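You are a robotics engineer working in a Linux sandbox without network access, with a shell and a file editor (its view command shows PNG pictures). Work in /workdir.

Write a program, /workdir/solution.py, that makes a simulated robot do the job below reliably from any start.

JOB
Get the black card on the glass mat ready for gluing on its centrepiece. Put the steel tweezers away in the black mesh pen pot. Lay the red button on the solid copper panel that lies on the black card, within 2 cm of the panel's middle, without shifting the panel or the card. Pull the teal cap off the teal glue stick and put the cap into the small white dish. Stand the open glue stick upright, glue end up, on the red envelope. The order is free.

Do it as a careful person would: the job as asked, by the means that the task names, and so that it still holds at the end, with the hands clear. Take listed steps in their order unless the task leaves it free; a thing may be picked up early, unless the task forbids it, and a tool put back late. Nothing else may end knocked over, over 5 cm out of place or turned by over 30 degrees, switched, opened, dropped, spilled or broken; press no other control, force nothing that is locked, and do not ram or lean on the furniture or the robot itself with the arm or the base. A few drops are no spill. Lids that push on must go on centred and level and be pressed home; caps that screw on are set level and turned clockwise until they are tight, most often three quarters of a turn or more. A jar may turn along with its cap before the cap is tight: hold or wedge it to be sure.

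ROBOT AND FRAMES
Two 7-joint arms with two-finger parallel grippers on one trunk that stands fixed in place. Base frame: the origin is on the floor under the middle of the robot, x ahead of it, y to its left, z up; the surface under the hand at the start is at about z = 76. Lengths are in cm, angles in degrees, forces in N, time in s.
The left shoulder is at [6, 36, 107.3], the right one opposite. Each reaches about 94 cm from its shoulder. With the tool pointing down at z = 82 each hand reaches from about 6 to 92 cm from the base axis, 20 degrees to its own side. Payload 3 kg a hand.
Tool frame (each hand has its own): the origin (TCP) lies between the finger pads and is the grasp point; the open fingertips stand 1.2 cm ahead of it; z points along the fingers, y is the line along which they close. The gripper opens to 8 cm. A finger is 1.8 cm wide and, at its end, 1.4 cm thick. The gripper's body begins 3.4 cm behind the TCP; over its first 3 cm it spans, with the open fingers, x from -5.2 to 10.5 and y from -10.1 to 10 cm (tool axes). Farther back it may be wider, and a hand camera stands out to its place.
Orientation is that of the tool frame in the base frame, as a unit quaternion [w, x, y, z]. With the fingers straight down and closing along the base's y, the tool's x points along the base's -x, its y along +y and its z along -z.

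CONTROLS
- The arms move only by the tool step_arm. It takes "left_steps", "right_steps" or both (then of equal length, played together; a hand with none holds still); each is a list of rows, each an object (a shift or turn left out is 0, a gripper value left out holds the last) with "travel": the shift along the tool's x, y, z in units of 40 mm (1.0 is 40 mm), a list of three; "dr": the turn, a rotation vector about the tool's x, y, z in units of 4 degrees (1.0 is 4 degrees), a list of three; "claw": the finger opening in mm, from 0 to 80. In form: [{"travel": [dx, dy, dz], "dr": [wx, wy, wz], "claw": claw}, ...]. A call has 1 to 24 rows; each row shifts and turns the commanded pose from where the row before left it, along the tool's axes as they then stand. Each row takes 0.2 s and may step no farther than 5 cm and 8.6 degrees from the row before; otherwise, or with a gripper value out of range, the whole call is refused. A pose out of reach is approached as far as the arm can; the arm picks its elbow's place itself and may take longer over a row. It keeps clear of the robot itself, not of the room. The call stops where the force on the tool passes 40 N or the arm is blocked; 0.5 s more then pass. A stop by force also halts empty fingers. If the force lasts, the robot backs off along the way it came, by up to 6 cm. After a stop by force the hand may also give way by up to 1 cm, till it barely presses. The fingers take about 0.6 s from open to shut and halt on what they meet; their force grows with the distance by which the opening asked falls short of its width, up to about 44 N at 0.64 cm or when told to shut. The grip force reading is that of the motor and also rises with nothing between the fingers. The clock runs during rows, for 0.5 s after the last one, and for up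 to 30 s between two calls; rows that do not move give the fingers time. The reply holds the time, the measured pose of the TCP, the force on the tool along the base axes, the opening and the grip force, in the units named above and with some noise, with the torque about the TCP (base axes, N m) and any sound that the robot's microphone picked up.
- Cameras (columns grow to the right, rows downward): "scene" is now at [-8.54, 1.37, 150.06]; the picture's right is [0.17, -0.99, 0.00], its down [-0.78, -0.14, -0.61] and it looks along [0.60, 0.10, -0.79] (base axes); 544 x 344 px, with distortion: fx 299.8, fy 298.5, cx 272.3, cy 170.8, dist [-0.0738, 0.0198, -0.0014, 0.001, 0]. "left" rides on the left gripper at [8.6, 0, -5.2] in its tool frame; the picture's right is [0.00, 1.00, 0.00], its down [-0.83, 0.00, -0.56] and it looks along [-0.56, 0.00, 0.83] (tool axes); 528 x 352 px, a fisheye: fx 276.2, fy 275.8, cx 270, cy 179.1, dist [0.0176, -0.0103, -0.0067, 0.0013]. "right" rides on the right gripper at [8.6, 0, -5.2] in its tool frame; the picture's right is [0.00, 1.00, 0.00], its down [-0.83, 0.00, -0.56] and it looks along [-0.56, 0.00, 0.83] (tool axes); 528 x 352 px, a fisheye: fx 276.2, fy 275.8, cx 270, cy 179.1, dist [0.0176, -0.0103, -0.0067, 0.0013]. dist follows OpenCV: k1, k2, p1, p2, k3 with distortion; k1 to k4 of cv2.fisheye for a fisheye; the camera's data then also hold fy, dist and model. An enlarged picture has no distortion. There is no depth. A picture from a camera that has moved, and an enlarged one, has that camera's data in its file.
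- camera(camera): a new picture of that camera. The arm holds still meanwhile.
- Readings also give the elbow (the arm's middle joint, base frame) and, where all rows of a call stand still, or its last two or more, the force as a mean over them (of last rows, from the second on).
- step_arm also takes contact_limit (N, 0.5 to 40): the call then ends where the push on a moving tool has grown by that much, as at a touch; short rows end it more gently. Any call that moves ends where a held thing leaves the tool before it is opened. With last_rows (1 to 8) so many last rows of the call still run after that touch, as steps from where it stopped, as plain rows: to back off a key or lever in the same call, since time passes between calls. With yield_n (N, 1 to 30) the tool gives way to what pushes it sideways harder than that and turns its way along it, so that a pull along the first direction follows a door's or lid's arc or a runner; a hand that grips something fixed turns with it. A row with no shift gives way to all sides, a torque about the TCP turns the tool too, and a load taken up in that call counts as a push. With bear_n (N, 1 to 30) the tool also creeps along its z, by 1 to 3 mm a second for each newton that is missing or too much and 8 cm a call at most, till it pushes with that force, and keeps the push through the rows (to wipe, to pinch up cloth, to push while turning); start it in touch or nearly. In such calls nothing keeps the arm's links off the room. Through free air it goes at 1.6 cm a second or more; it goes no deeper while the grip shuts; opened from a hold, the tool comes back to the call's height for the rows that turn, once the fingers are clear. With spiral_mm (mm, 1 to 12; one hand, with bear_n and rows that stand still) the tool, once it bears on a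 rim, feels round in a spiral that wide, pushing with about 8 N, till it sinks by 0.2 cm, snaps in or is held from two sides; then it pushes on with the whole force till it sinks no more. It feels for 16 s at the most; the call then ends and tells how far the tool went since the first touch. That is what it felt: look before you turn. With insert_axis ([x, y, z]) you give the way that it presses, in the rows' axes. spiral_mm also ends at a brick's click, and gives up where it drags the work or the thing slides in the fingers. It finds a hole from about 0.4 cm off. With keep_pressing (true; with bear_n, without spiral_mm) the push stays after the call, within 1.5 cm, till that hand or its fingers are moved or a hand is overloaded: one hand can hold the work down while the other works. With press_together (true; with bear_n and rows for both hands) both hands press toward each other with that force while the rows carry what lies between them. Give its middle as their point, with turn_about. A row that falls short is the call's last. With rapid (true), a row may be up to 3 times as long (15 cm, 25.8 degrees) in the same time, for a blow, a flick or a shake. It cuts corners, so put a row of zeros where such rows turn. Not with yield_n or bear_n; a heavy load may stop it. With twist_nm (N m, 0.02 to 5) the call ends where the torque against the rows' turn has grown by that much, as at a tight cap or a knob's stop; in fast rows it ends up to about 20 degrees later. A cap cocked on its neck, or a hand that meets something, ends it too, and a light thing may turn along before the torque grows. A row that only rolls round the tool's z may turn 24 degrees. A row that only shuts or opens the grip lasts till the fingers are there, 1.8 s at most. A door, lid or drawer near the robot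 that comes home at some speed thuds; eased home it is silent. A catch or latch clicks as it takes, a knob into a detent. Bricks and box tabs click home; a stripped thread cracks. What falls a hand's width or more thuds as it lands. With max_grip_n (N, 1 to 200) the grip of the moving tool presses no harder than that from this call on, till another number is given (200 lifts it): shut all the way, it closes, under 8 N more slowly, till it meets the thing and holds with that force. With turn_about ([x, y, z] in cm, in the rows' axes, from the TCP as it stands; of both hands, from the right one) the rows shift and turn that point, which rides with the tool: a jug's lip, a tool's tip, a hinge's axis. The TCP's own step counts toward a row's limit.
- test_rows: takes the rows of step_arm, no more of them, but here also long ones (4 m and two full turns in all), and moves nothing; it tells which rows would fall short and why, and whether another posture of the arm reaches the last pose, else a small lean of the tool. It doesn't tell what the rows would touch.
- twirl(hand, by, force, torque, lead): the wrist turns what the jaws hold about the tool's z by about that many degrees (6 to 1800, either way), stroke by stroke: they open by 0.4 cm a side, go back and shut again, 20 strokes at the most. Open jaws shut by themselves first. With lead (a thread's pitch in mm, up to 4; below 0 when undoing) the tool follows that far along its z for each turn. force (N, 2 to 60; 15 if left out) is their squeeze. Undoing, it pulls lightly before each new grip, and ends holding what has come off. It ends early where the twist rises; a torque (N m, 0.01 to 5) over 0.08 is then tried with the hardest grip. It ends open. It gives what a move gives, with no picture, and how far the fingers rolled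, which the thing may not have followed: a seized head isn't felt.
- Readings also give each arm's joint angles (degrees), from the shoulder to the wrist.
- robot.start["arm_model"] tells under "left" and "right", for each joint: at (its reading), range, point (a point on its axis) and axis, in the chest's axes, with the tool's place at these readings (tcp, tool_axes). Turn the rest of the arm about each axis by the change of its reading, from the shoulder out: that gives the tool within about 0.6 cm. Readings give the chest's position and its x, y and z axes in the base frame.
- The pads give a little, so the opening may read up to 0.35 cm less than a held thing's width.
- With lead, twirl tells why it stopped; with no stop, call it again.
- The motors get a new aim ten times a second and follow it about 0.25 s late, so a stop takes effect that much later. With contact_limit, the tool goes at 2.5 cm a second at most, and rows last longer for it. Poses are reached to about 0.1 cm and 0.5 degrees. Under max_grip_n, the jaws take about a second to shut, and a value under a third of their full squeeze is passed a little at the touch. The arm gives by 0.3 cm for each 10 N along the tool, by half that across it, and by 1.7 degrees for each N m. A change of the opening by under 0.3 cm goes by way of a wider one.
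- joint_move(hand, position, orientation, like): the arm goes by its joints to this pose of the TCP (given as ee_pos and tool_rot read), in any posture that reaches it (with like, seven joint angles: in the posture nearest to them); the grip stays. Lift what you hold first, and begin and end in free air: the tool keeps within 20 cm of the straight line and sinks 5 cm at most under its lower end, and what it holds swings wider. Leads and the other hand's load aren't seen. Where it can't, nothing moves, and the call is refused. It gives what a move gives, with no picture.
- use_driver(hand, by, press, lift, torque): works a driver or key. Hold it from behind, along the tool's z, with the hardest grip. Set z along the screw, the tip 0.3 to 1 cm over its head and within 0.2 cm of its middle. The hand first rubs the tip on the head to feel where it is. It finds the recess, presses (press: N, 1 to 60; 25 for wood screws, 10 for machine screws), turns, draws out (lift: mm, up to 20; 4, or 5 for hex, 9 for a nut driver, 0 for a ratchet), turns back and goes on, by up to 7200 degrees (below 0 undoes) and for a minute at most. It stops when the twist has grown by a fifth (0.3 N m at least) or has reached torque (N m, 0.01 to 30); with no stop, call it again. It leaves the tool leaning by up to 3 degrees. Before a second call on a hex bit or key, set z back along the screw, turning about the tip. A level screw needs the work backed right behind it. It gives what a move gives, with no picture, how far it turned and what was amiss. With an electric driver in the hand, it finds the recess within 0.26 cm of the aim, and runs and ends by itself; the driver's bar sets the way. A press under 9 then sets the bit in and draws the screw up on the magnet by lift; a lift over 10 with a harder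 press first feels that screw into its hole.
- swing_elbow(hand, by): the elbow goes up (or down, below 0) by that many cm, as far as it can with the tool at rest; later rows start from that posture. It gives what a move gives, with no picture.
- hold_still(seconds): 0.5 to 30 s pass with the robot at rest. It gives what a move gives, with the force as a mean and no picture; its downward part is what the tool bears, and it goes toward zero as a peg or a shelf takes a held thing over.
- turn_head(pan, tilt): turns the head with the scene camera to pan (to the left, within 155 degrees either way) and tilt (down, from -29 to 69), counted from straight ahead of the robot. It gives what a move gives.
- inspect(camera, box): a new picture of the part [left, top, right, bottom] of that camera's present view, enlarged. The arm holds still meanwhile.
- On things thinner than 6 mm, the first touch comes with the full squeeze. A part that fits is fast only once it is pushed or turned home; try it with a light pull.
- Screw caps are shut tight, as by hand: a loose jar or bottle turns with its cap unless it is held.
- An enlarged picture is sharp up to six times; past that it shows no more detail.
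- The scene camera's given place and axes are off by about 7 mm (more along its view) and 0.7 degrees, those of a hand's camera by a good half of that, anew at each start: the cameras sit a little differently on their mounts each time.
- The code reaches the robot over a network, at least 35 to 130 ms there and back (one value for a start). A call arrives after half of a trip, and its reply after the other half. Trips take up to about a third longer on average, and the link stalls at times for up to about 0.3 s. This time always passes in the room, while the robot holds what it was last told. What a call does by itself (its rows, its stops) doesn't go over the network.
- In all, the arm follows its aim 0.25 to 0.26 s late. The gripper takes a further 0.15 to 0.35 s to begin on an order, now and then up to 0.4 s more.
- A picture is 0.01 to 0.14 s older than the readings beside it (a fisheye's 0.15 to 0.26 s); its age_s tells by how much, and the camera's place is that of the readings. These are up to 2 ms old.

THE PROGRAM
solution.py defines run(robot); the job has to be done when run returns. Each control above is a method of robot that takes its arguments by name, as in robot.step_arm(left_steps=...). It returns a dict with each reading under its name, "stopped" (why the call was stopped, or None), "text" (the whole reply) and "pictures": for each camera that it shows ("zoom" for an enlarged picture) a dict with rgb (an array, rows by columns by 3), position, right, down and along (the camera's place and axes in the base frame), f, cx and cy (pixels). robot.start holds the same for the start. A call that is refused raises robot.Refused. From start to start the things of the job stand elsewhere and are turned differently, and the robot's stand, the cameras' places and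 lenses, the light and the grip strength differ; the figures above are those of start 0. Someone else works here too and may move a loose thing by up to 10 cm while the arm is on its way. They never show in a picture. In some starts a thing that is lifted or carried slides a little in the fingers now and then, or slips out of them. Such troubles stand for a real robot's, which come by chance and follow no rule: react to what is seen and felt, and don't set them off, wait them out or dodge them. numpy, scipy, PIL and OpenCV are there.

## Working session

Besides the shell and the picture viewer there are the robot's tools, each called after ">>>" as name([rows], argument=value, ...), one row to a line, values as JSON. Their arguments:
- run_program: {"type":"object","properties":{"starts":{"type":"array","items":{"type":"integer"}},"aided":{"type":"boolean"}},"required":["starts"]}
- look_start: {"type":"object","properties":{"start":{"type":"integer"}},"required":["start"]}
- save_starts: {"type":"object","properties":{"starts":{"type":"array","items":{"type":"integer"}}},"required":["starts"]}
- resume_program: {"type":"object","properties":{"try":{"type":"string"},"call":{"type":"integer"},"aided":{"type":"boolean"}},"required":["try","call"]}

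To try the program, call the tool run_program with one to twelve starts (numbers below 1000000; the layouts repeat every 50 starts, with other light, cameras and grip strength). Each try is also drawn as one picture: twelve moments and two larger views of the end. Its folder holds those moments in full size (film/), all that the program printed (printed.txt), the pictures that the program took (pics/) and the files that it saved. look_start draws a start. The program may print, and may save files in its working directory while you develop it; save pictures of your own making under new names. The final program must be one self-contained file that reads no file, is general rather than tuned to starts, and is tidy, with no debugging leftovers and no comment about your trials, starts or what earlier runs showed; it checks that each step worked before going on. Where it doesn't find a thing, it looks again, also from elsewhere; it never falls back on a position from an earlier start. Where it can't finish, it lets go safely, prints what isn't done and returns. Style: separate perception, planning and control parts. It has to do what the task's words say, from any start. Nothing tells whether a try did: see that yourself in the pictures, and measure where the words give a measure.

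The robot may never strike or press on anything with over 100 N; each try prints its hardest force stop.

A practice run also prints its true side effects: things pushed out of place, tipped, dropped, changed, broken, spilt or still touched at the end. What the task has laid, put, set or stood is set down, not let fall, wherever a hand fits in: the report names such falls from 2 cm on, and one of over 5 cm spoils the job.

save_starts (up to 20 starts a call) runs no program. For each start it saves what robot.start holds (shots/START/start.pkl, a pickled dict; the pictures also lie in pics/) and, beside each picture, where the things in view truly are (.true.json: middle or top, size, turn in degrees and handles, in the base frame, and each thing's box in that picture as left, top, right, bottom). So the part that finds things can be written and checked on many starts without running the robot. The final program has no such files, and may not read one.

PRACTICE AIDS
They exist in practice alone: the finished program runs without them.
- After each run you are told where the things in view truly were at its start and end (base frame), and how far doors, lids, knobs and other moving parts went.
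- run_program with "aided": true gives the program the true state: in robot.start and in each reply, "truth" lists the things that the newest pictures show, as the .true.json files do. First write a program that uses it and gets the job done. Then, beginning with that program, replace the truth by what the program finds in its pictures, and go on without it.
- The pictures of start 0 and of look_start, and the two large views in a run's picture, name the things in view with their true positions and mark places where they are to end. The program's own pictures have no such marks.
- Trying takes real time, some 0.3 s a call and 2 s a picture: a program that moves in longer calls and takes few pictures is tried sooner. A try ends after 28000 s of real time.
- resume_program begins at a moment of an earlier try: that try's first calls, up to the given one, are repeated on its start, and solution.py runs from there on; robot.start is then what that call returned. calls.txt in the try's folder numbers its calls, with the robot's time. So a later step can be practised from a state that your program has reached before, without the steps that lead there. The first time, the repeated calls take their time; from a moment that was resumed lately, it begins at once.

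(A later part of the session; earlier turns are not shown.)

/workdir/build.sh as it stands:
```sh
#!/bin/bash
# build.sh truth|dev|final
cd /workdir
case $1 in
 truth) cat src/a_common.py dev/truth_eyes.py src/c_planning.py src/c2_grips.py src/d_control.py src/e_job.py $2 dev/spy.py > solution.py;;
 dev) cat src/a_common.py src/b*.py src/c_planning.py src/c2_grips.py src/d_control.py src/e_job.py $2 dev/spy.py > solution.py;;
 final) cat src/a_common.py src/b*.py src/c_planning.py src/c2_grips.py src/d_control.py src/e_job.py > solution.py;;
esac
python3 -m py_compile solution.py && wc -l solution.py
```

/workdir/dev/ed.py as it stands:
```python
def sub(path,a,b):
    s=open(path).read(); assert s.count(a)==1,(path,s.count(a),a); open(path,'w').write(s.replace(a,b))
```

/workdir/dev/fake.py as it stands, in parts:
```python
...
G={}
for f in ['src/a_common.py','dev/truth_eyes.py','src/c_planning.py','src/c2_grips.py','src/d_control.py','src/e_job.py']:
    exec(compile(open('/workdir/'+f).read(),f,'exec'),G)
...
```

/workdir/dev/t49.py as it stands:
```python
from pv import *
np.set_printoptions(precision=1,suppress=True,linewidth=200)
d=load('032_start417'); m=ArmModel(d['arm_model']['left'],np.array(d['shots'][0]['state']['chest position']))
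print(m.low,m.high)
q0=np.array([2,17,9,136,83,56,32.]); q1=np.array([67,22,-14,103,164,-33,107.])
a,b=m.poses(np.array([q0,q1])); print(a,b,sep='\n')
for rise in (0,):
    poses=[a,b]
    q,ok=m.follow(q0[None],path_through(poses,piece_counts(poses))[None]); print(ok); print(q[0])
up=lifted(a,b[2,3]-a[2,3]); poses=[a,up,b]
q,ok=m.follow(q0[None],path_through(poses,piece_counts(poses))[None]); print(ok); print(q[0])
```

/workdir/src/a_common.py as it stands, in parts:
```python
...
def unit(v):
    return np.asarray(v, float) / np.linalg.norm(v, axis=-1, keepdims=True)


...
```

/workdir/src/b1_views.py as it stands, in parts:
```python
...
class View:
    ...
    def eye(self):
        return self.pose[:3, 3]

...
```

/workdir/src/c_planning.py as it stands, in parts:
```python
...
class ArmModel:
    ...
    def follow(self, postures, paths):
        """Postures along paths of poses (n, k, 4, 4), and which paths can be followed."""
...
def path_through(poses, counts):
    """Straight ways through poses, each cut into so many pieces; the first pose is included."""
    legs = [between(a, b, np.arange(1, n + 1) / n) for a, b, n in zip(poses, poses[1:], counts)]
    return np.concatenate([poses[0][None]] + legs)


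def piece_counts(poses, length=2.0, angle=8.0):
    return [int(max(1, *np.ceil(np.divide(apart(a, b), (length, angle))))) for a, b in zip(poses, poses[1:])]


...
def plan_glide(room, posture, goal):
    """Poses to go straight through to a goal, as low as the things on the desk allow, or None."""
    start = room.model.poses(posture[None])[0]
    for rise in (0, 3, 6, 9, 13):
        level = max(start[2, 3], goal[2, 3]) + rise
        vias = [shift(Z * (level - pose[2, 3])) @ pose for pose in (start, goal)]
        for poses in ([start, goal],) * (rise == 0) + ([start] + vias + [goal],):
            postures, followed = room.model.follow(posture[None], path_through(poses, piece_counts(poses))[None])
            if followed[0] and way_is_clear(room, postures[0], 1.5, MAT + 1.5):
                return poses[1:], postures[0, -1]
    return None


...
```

```bash
cd /workdir; cat >> dev/t49.py <<'E'
# continue the same screw to 180 degrees and go round the other way
r=Rotation.from_matrix(a[:3,:3].T@b[:3,:3]).as_rotvec(degrees=True); print('turned so far',np.linalg.norm(r))
for ang in (179.5,180.5):
    g=np.eye(4); g[:3,:3]=a[:3,:3]@Rotation.from_rotvec(unit(r)*ang,degrees=True).as_matrix(); g[:3,3]=[39.6,-14,100]
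    poses=[a,g]; q,ok=m.follow(q0[None],path_through(poses,piece_counts(poses))[None]); print(ang,ok,q[0,-1],g[:3,2])
E
dev/py dev/t49.py | tail -3
```

```text
turned so far 123.34390002467278
179.5 [False] [ 72.4  48.3 -14.2  43.8 159.  -28.  114. ] [ 0.  0. -1.]
180.5 [ True] [ 32.5  15.   25.2 111.3  -7.7  55.9 -27.9] [-0.  0. -1.]
```

```bash
cd /workdir; cat dev/ed.py; dev/py - <<'E'
from ed import sub
sub('src/c_planning.py','''                return poses[1:], postures[0, -1]
''','''                vias = path_through(poses, piece_counts(poses, np.inf, 120.0))  # a half turn could go either way
                return vias[1:], postures[0, -1]
''')
E
grep -n "plan_glide" src/*.py; sed -n 1,200p dev/drops.py
```

```text
def sub(path,a,b):
    s=open(path).read(); assert s.count(a)==1,(path,s.count(a),a); open(path,'w').write(s.replace(a,b))
src/c_planning.py:270:def plan_glide(room, posture, goal):
src/e_job.py:62:        glide = plan_glide(self.room(arm), arm.posture, arm.model.poses(posture[None])[0])
src/e_job.py:89:            glide = plan_glide(self.room(arm), arm.posture, poses[0])

# ---- dev: forced slips, one per thing at a chance moment of its way
import os
_rng=np.random.default_rng(int.from_bytes(os.urandom(4),'little'))
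_plan={}
def _slip(arm):
    print('!! forced slip of',arm.load.name,'capped' if arm.load.capped else '',arm.held().at.round(1))
    arm.robot.step_arm(**{arm.side+'_steps':[{'claw':10*(arm.gap+1.5)}]})
    rep=arm.robot.step_arm(**{arm.side+'_steps':[{'claw':0.0}]}); arm.readings.update(rep); arm.aim=arm.pose; arm.check_load()
_step0,_swing0=Arm._step,Arm.swing
def _due(arm):
    if arm.load is None or arm.load.name not in DROP or _plan.get(arm.load.name): return False
    if all(a.load and a.load.name==arm.load.name for a in _ARMS): return False
    return _rng.random()<DROP[arm.load.name]
def _step(s,rows,**o):
    if len(rows)>4 and not o and _due(s):
        _plan[s.load.name]=True; _step0(s,rows[:_rng.integers(len(rows)//3,len(rows))+1]); _slip(s)
    return _step0(s,rows,**o)
def _swing(s,p):
    r=_swing0(s,p)
    if _due(s): _plan[s.load.name]=True; _slip(s)
    return r
_ARMS=[]; _init0=Arm.__init__
def _init(s,*a): _init0(s,*a); _ARMS.append(s)
Arm._step,Arm.swing,Arm.__init__=_step,_swing,_init
DROP={'button':0.6,'tweezers':0.4,'stick':0.4,'cap':0.5}
```

```bash
cd /workdir; cat src/b5_eyes.py src/b3_shapes.py
```

```text
# ---- Finding the things ---------------------------------------------------------------

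BALL = unit([d for d in itertools.product((-1, 0, 1), repeat=3) if any(d)])


def ball_bodies(balls):
    return list(balls[:, None, :3] + balls[:, None, 3:] * BALL)


def hand_bodies(pose, gap):
    """The fingers with their links, and the front of the hand in slices, as convex bodies."""
    boxes = [((-2.1, y, -6.5), (2.1, y + 1.5, -3.5)) for y in np.arange(-10.5, 10, 1.5)] + finger_boxes(gap)
    boxes += [((-0.9, side * (gap / 2 + 1.6), -3.5), (0.9, side * (gap / 2 + 3.6), -2.0)) for side in (-1, 1)]
    return [carry(pose, np.array(list(itertools.product(*zip(low, high))))) for low, high in boxes]


def shape_of(thing, held=False):
    shape = SHAPES[thing.name if thing.name != 'stick' else 'capped stick' if thing.capped else 'open stick']
    return lying(shape) if thing.name in ('stick', 'cap') and not (thing.upright or held) else shape


def forms_of(name):
    """The ways in which a thing may be found: standing or lying, with or without its cap."""
    poses = [np.eye(4), turn(Y, 90)] if name in ('stick', 'cap') else [np.eye(4)]
    return [Thing(name, pose, capped) for pose in poses for capped in (False, True)[:1 + (name == 'stick')]]


def resting(pose, shape, level):
    """The pose nearest to this one in which the shape rests at a level."""
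    swing = pose[:3, :3] @ shape.rest[:3, :3].T
    yaw = np.degrees(np.arctan2(swing[1, 0] - swing[0, 1], swing[0, 0] + swing[1, 1]))
    rested = turn(Z, yaw if len(shape.yaws) > 1 else 0) @ shape.rest
    rested[:3, 3] = pose[0, 3], pose[1, 3], level + shape.rest[2, 3]
    return rested


def bodies_of(thing):
    """The convex bodies that a thing hides."""
    pens = [(np.array(ends)[:, None] + (PEN_RADIUS + 0.2) * BALL).reshape(-1, 3) for ends in thing.pens]
    return [carry(thing.pose, shape_of(thing).hull)] + pens


def find_pens(views, pot, before):
    """(foot, top) of each pen in the pot. They lean as they did before unless the views tell otherwise."""
    poses = shift(pot.at) @ PEN_POSES
    lines = carry(poses, rod(0 * Z, PEN_LENGTH * Z, 6))
    red, yellow = (colour_likeness(views, patches, poses) for patches in PEN_PATCHES)
    if before is not None:
        same = np.array(before.pens) + pot.at - before.at
        near = [np.abs(lines[:, [0, -1]] - pen).max((1, 2)) < 0.7 for pen in same]
        if all(likeness.max() < 0.6 or colour_likeness(views, patches[:1], poses[close]).max() > 0.55
               for likeness, patches, close in zip((red, yellow), PEN_PATCHES, near)):
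            return [tuple(pen) for pen in same]
    reds, yellows = np.argsort(-red)[:150], np.argsort(-yellow)[:150]
    gaps = np.linalg.norm(lines[reds, None] - lines[yellows], axis=-1).min(-1)
    together = red[reds, None] + yellow[yellows] - (gaps < 1.7 * PEN_RADIUS)
    i, j = np.unravel_index(together.argmax(), together.shape)
    return [tuple(lines[best, [0, -1]]) for best in (reds[i], yellows[j])]


def tell_ends_apart(views, cap, before):
    """The lying cap with its z toward its closed end. That end is lighter toward its top, the hollow one darker."""
    axis, evidence = cap.pose[:3, 2], 0.0
    if before is not None and level_distance(before.at, cap.at) < 1.5:
        evidence = before.evidence * (before.pose[:3, 2] @ axis)
    across = rod(-0.4 * np.cross(axis, Z), 0.4 * np.cross(axis, Z), 7)
    for view, way in itertools.product(views, (1, -1)):
        end = cap.at + way * axis * CAP_LENGTH / 2
        facing = way * axis @ unit(view.eye - end)
        pixels = view.project(np.array([end + across + 0.25 * Z, end + across - 0.55 * Z]))
        if facing > 0.33 and view.sample(view.open, pixels).min() > 0.5:
            upper, lower = np.median(view.sample(view.rgb, pixels).mean(-1), 1) + 1
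            evidence += way * facing ** 2 * view.trust(cap.at) * np.clip(np.log(upper / lower) + 0.06, -0.3, 0.3)
    return replace(cap, pose=cap.pose @ turn(X, 180 * (evidence < 0)), evidence=abs(evidence))


class Eyes:
    """Takes pictures with the hands' cameras and finds the things in them."""

    NEAR = 14.0   # how far a close look searches around the place where a thing was
    SIGHT = 22.0  # beyond this, a close look sees a thing at too flat an angle to tell its place

    def __init__(self, robot, arms):
        self.robot, self.arms = robot, arms
        self.cameras = {arm: Camera() for arm in arms}
        self.mat = None

    def take(self, arm):
        """A view without the robot itself in it."""
        time.sleep(0.3)  # a picture is older than the readings beside it
        view = View(self.robot.camera(camera=arm.side)['pictures'][arm.side], self.cameras[arm])
        bodies = hand_bodies(arm.pose, arm.gap)
        for other in self.arms:
            if other is not arm:
                bodies += hand_bodies(other.pose, other.gap) + ball_bodies(other.model.all_balls(other.posture))
        return view.without(bodies)

    def loads(self):
        return [body for arm in self.arms if arm.load for body in bodies_of(arm.held())]

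    def level(self, points, dish=None):
        """The height of the desk, the mat or the dish's floor under points."""
        local = (points - self.mat[:3, 3]) @ self.mat[:3, :2]
        levels = np.where((np.abs(local) < np.divide(MAT_SIZE, 2)).all(-1), MAT, DESK)
        if dish is not None:
            levels = np.where(level_distance(points, dish.at) < DISH_RADIUS - 0.5, dish.at[2] + DISH_FLOOR, levels)
        return levels

    def area(self, around=None):
        """The free part of the desk, or what of it lies near a point."""
        x, y, _ = self.mat[:3, 3]
        low, high = np.array([x - DESK_EDGE + 0.3, y - 50]), np.array([x + 22, y + 40])
        if around is not None:
            low, high = np.maximum(low, around[:2] - self.NEAR), np.minimum(high, around[:2] + self.NEAR)
        return low[0], high[0], low[1], high[1]

    def calibrate(self, views):
        """Learns the cameras' colours and mounts and the mat's place, once. Returns whether these are known."""
        if self.mat is None:
            for camera in self.cameras.values():
                balance_colours(views, camera)
            mat, likeness = locate(views, SHAPES['mat'], WORK_AREA, lambda points: MAT)
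            if likeness < SHAPES['mat'].enough:
                return False
            self.mat = mat
            align_mounts(views, list(self.cameras.values()), self.level)
            self.mat = refine(views, SHAPES['mat'], mat, mat, level_motions(SHAPES['mat']), 0.8)[0]
        return True

    def best_fit(self, views, forms, area, things, wariness=0.0):
        """The thing in whichever of its forms fits best, if any fits well enough. things: what is believed."""
        before, fits = things.get(forms[0].name), []
        dish = things.get('dish') if forms[0].name in ('cap', 'button') else None
        for form in forms:
            shape = shape_of(form)
            alike = before is not None and (before.capped, before.upright) == (form.capped, form.upright)
            expected = resting(before.pose, shape, self.level(before.at, dish)) if alike else None
            pose, likeness = locate(views, shape, area, lambda points: self.level(points, dish), expected)
            if likeness > shape.enough + wariness:
                fits.append((likeness - shape.enough, replace(form, pose=pose)))
        return max(fits, key=lambda fit: fit[0])[1] if fits else None

    def find(self, views, forms, area, believed, found, wariness=0.0):
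        """One thing, or None. believed: the things as they were; found: those that these views have shown."""
        name = forms[0].name
        before, things = believed.get(name), {**believed, **found}
        if name == 'tweezers' and before is not None and not before.upright and 'pot' in believed and 'pot' in things:
            # The mesh hides tweezers that were stood in the pot: they are there unless they lie elsewhere.
            fallen = self.best_fit(views, forms_of(name), area, things)
            return fallen or replace(before, pose=shift(things['pot'].at - believed['pot'].at) @ before.pose)
        thing = self.best_fit(views, forms, area, things, wariness)
        if thing is not None and name == 'pot':
            thing.pens = find_pens(views, thing, before)
        if thing is not None and name == 'cap' and not thing.upright:
            thing = tell_ends_apart(views, thing, before)
        return thing

    def survey(self, views, believed, held, guess=False):
        """All the things that the views show, the tall ones first since they hide others.

        With guess, a poorer fit will do; a close look has to bear it out before the thing is touched.
        """
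        views, found = [view.without(self.loads()) for view in views], {'mat': Thing('mat', self.mat)}
        for name in ('pot', 'stick', 'dish', 'cap', 'envelope', 'panel', 'button', 'tweezers'):
            if name in held or name == 'cap' and 'stick' in found and found['stick'].capped:
                continue
            thing = self.find(views, forms_of(name), self.area(), believed, found, -0.15 * guess)
            if thing is not None:
                found[name] = thing
                if name in ('pot', 'stick', 'cap'):
                    views = [view.without(bodies_of(thing)) for view in views]
        return found

    def close_look(self, arm, name, believed):
        """The named thing, if a new picture shows it near its place, and the tall things that have been moved."""
        view, found = self.take(arm).without(self.loads()), {}
        for other in ('pot', 'stick', name):
            if other in believed:
                before = believed[other]
                thing = self.find([view], [before], self.area(before.at), believed, found)
                if thing is not None and (other == name or level_distance(thing.at, before.at) > 2.0
                                          and level_distance(thing.at, view.eye) < self.SIGHT):
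                    found[other] = thing
                view = view.without(bodies_of(found.get(other, before)))
            if other == name:
                break
        return found

    def look_at_load(self, holder, taker):
        """The stick or the tweezers as they really lie in the holder's fingers: they may have slid lengthwise."""
        views, held = [self.take(holder), self.take(taker)], holder.held()
        lengthwise = np.r_[Z if held.name == 'stick' else X, 0, 0, 0][None]
        shape = replace(shape_of(held, held=True), least_seen=0.3, crispness=0.6)
        pose, _ = refine(views, shape, held.pose, held.pose, lengthwise, 0.4, stiffness=0.03)
        if held.name == 'stick' and apart(pose, held.pose)[0] < 0.75:
            return holder.load  # the height of the grip is known better than the pictures tell it
        return replace(held, pose=inverse(holder.pose) @ pose)


# ---- What the things look like --------------------------------------------------------

def rings(*circles, count=12):
    """Points on circles about the z axis, each given as (radius, height)."""
    return np.vstack([radius * heading(np.arange(count) * 360 / count) + height * Z for radius, height in circles])


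def turned_hull(*circles):
    return rings(*circles, count=40)


def border(size, outward, spacing=3.0):
    """Points all round a level rectangle, so far outside of it."""
    half = np.r_[np.divide(size, 2) + outward, 0]
    points = np.unique(box_points(-half, half + Z, spacing) * [1, 1, 0], axis=0)
    return points[np.isclose(np.abs(points), half)[:, :2].any(1)]


def rod(start, end, count):
    return np.linspace(start, end, count)


def mirrored(*points):
    return np.array([(x, side * y, z) for x, y, z in points for side in (-1, 1)])


def tweezers_shape():
    top = mirrored((-5.8, 0.06, -0.1), (-2, 0.4, 0.2), (0.6, 0.62, 0.25),
                   (3, 0.52, 0.1), (5.6, 0.42, -0.1), (6, 0.22, -0.15))
    body = mirrored(*rod((-1, 0.25, 0.25), (3.5, 0.2, 0), 6))
    legs = np.vstack([rod((-4.8, 0, -0.1), (-2.8, 0, 0), 4), mirrored(*rod((-2.2, 0.12, 0.1), (-1, 0.2, 0.2), 2))])
    around = mirrored((-3.5, 0.9, 0), (-2, 1.2, 0), (0, 1.4, 0), (2, 1.4, 0),
                      (4, 1.2, 0), (5.5, 1.1, 0), (6.6, 0.2, -0.2))
    handle = mirrored(*rod((4.3, 0.26, 0), (5.6, 0.22, -0.1), 3))
    beside_point = mirrored(*rod((-4.6, 0.42, -0.1), (-5.8, 0.3, -0.1), 3))
    patches = [('steel', body, 1), ('steel', legs, 1), ('steel', handle, 1),
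               ('steel', around, -1.3), ('steel', beside_point, -0.8)]
    return Shape(np.vstack([top, top * [1, 1, 0] - 0.2 * Z]), 'steel', patches, 0.45, 0.6, range(0, 360, 6),
                 shift(TWEEZERS_HEIGHT / 2 * Z), least_seen=0.85, crispness=0.25)


def stick_shape(capped):
    label = ('teal or label', rod(0.6 * Z, 5.6 * Z, 6), 1)
    if capped:
        hull = turned_hull((STICK_RADIUS, 0), (CAP_RADIUS, CAPPED_LENGTH))
        patches = [('teal', rings((0.7, 7.0), (0.7, 9.3), count=6), 1), label, ('teal', rings((2.3, 8.5)), -1)]
    else:
        hull = turned_hull((STICK_RADIUS, 0), (STICK_RADIUS, STICK_SHOULDER), (GLUE_RADIUS, STICK_LENGTH))
        patches = [('teal', rings((1.05, 6.1)), 1), ('white', rings((0.5, 8.4), count=6), 1), label,
                   ('teal', rings((2.3, 5.0)), -1)]
    return Shape(hull, 'teal', patches, 0.45, 0.48, least_seen=0.85)


def lying(shape):
    """A round shape on its side."""
    key = shape.patches[0][1][:, 2].mean()
    low, high = shape.hull[:, 2].min(), shape.hull[:, 2].max()
    beyond = [('teal', rod((0, -0.6, z), (0, 0.6, z), 3), -1) for z in (low - 1.5, high + 1.5)]
    return replace(shape, patches=shape.patches + beyond, enough=max(shape.enough, 0.55), yaws=range(0, 360, 12),
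                   rest=shift((-key, 0, CAP_RADIUS)) @ turn(Y, 90))


def sheet_shape(size, colour, surround, spacing, enough, rest=0.0):
    """A flat rectangle; surround is the patch just outside of it."""
    inside = np.vstack([border(size, -size[1] / 12, size[1] / 4), border(size, -size[1] / 3.5, size[1] / 4)])
    patches = [(colour, inside, 1), surround]
    return Shape(border(size, 0, 100), colour, patches, spacing, enough, range(0, 180, 10), shift(rest * Z))


SHAPES = {
    'mat': sheet_shape(MAT_SIZE, 'grey', ('grey', border(MAT_SIZE, 3.0, 8), -1), 3.0, 0.45),
    'envelope': sheet_shape(ENVELOPE_SIZE, 'red', ('red', border(ENVELOPE_SIZE, 0.9), -1.5), 1.2, 0.62),
    'panel': sheet_shape(PANEL_SIZE, 'copper', ('black', border(PANEL_SIZE, 0.65), 1), 0.8, 0.6, rest=0.1),
    'dish': Shape(turned_hull((DISH_RADIUS, DISH_HEIGHT), (3.0, 0)), 'white',
                  [('white', rings((3.0, DISH_HEIGHT), (4.7, DISH_HEIGHT)), 1),
                   ('white', rings((6.4, DISH_HEIGHT), count=24), -0.7)], 0.8, 0.58),
    'pot': Shape(turned_hull((POT_RADIUS, POT_HEIGHT), (POT_RADIUS, POT_HEIGHT - 0.4), (POT_FOOT_RADIUS, 0)), 'black',
                 [('black', rings((1.8, POT_FLOOR), (3.1, POT_FLOOR)), 1),
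                  ('black', rings((3.85, POT_HEIGHT - 0.15), count=24), 1),
                  ('black', rings((5.0, 0), count=24), -1)], 0.4, 0.5),
    'button': Shape(turned_hull((0.9, 0.08), (BUTTON_RADIUS, 0.2), (BUTTON_RADIUS, 0.3), (0.9, 0.43)), 'scarlet',
                    [('scarlet or glare', rings((0.35, BUTTON_HEIGHT), (0.8, BUTTON_HEIGHT), count=8), 1),
                     ('scarlet', rings((1.7, 0.1), count=24), -3)], 0.4, 0.62, least_seen=0.8),
    'tweezers': tweezers_shape(),
    'capped stick': stick_shape(True),
    'open stick': stick_shape(False),
    'cap': Shape(turned_hull((CAP_RADIUS, -CAP_LENGTH / 2), (CAP_RADIUS, CAP_LENGTH / 2)), 'teal',
                 [('teal', rings((0.7, -1.1), (0.7, 1.1), count=6), 1), ('teal', rings((2.4, 0.5)), -1)], 0.5, 0.58,
                 rest=shift(CAP_LENGTH / 2 * Z), least_seen=0.8),
}

# A pen stands on the pot's floor by the wall and leans on the far side of the rim; its z points to its cap.
PEN_POSES = np.array([frame(foot, 3.02 * heading(bearing) + POT_HEIGHT * Z - foot, Z)
                      for bearing in range(0, 360, 3) for skew in range(-48, 49, 6)
                      for foot in [0.64 * Z - 2.95 * heading(bearing - skew)]])
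PEN_PATCHES = [[(colour, rings(*((0.3, PEN_LENGTH - back) for back in (0.4, 1.6, 2.8, 4.0)), count=4), 1),
                ('grey', rings(*((0.25, height) for height in (2.5, 4.5, 6.5, 8.0, 9.2)), count=3), 1),
                (colour, rings((1.2, PEN_LENGTH - 1), (1.2, PEN_LENGTH - 3), count=6), -0.7)]
               for colour in ('red', 'yellow')]
```

```bash
cd /workdir; ./build.sh dev dev/drops.py
```

```text
2129 solution.py
```

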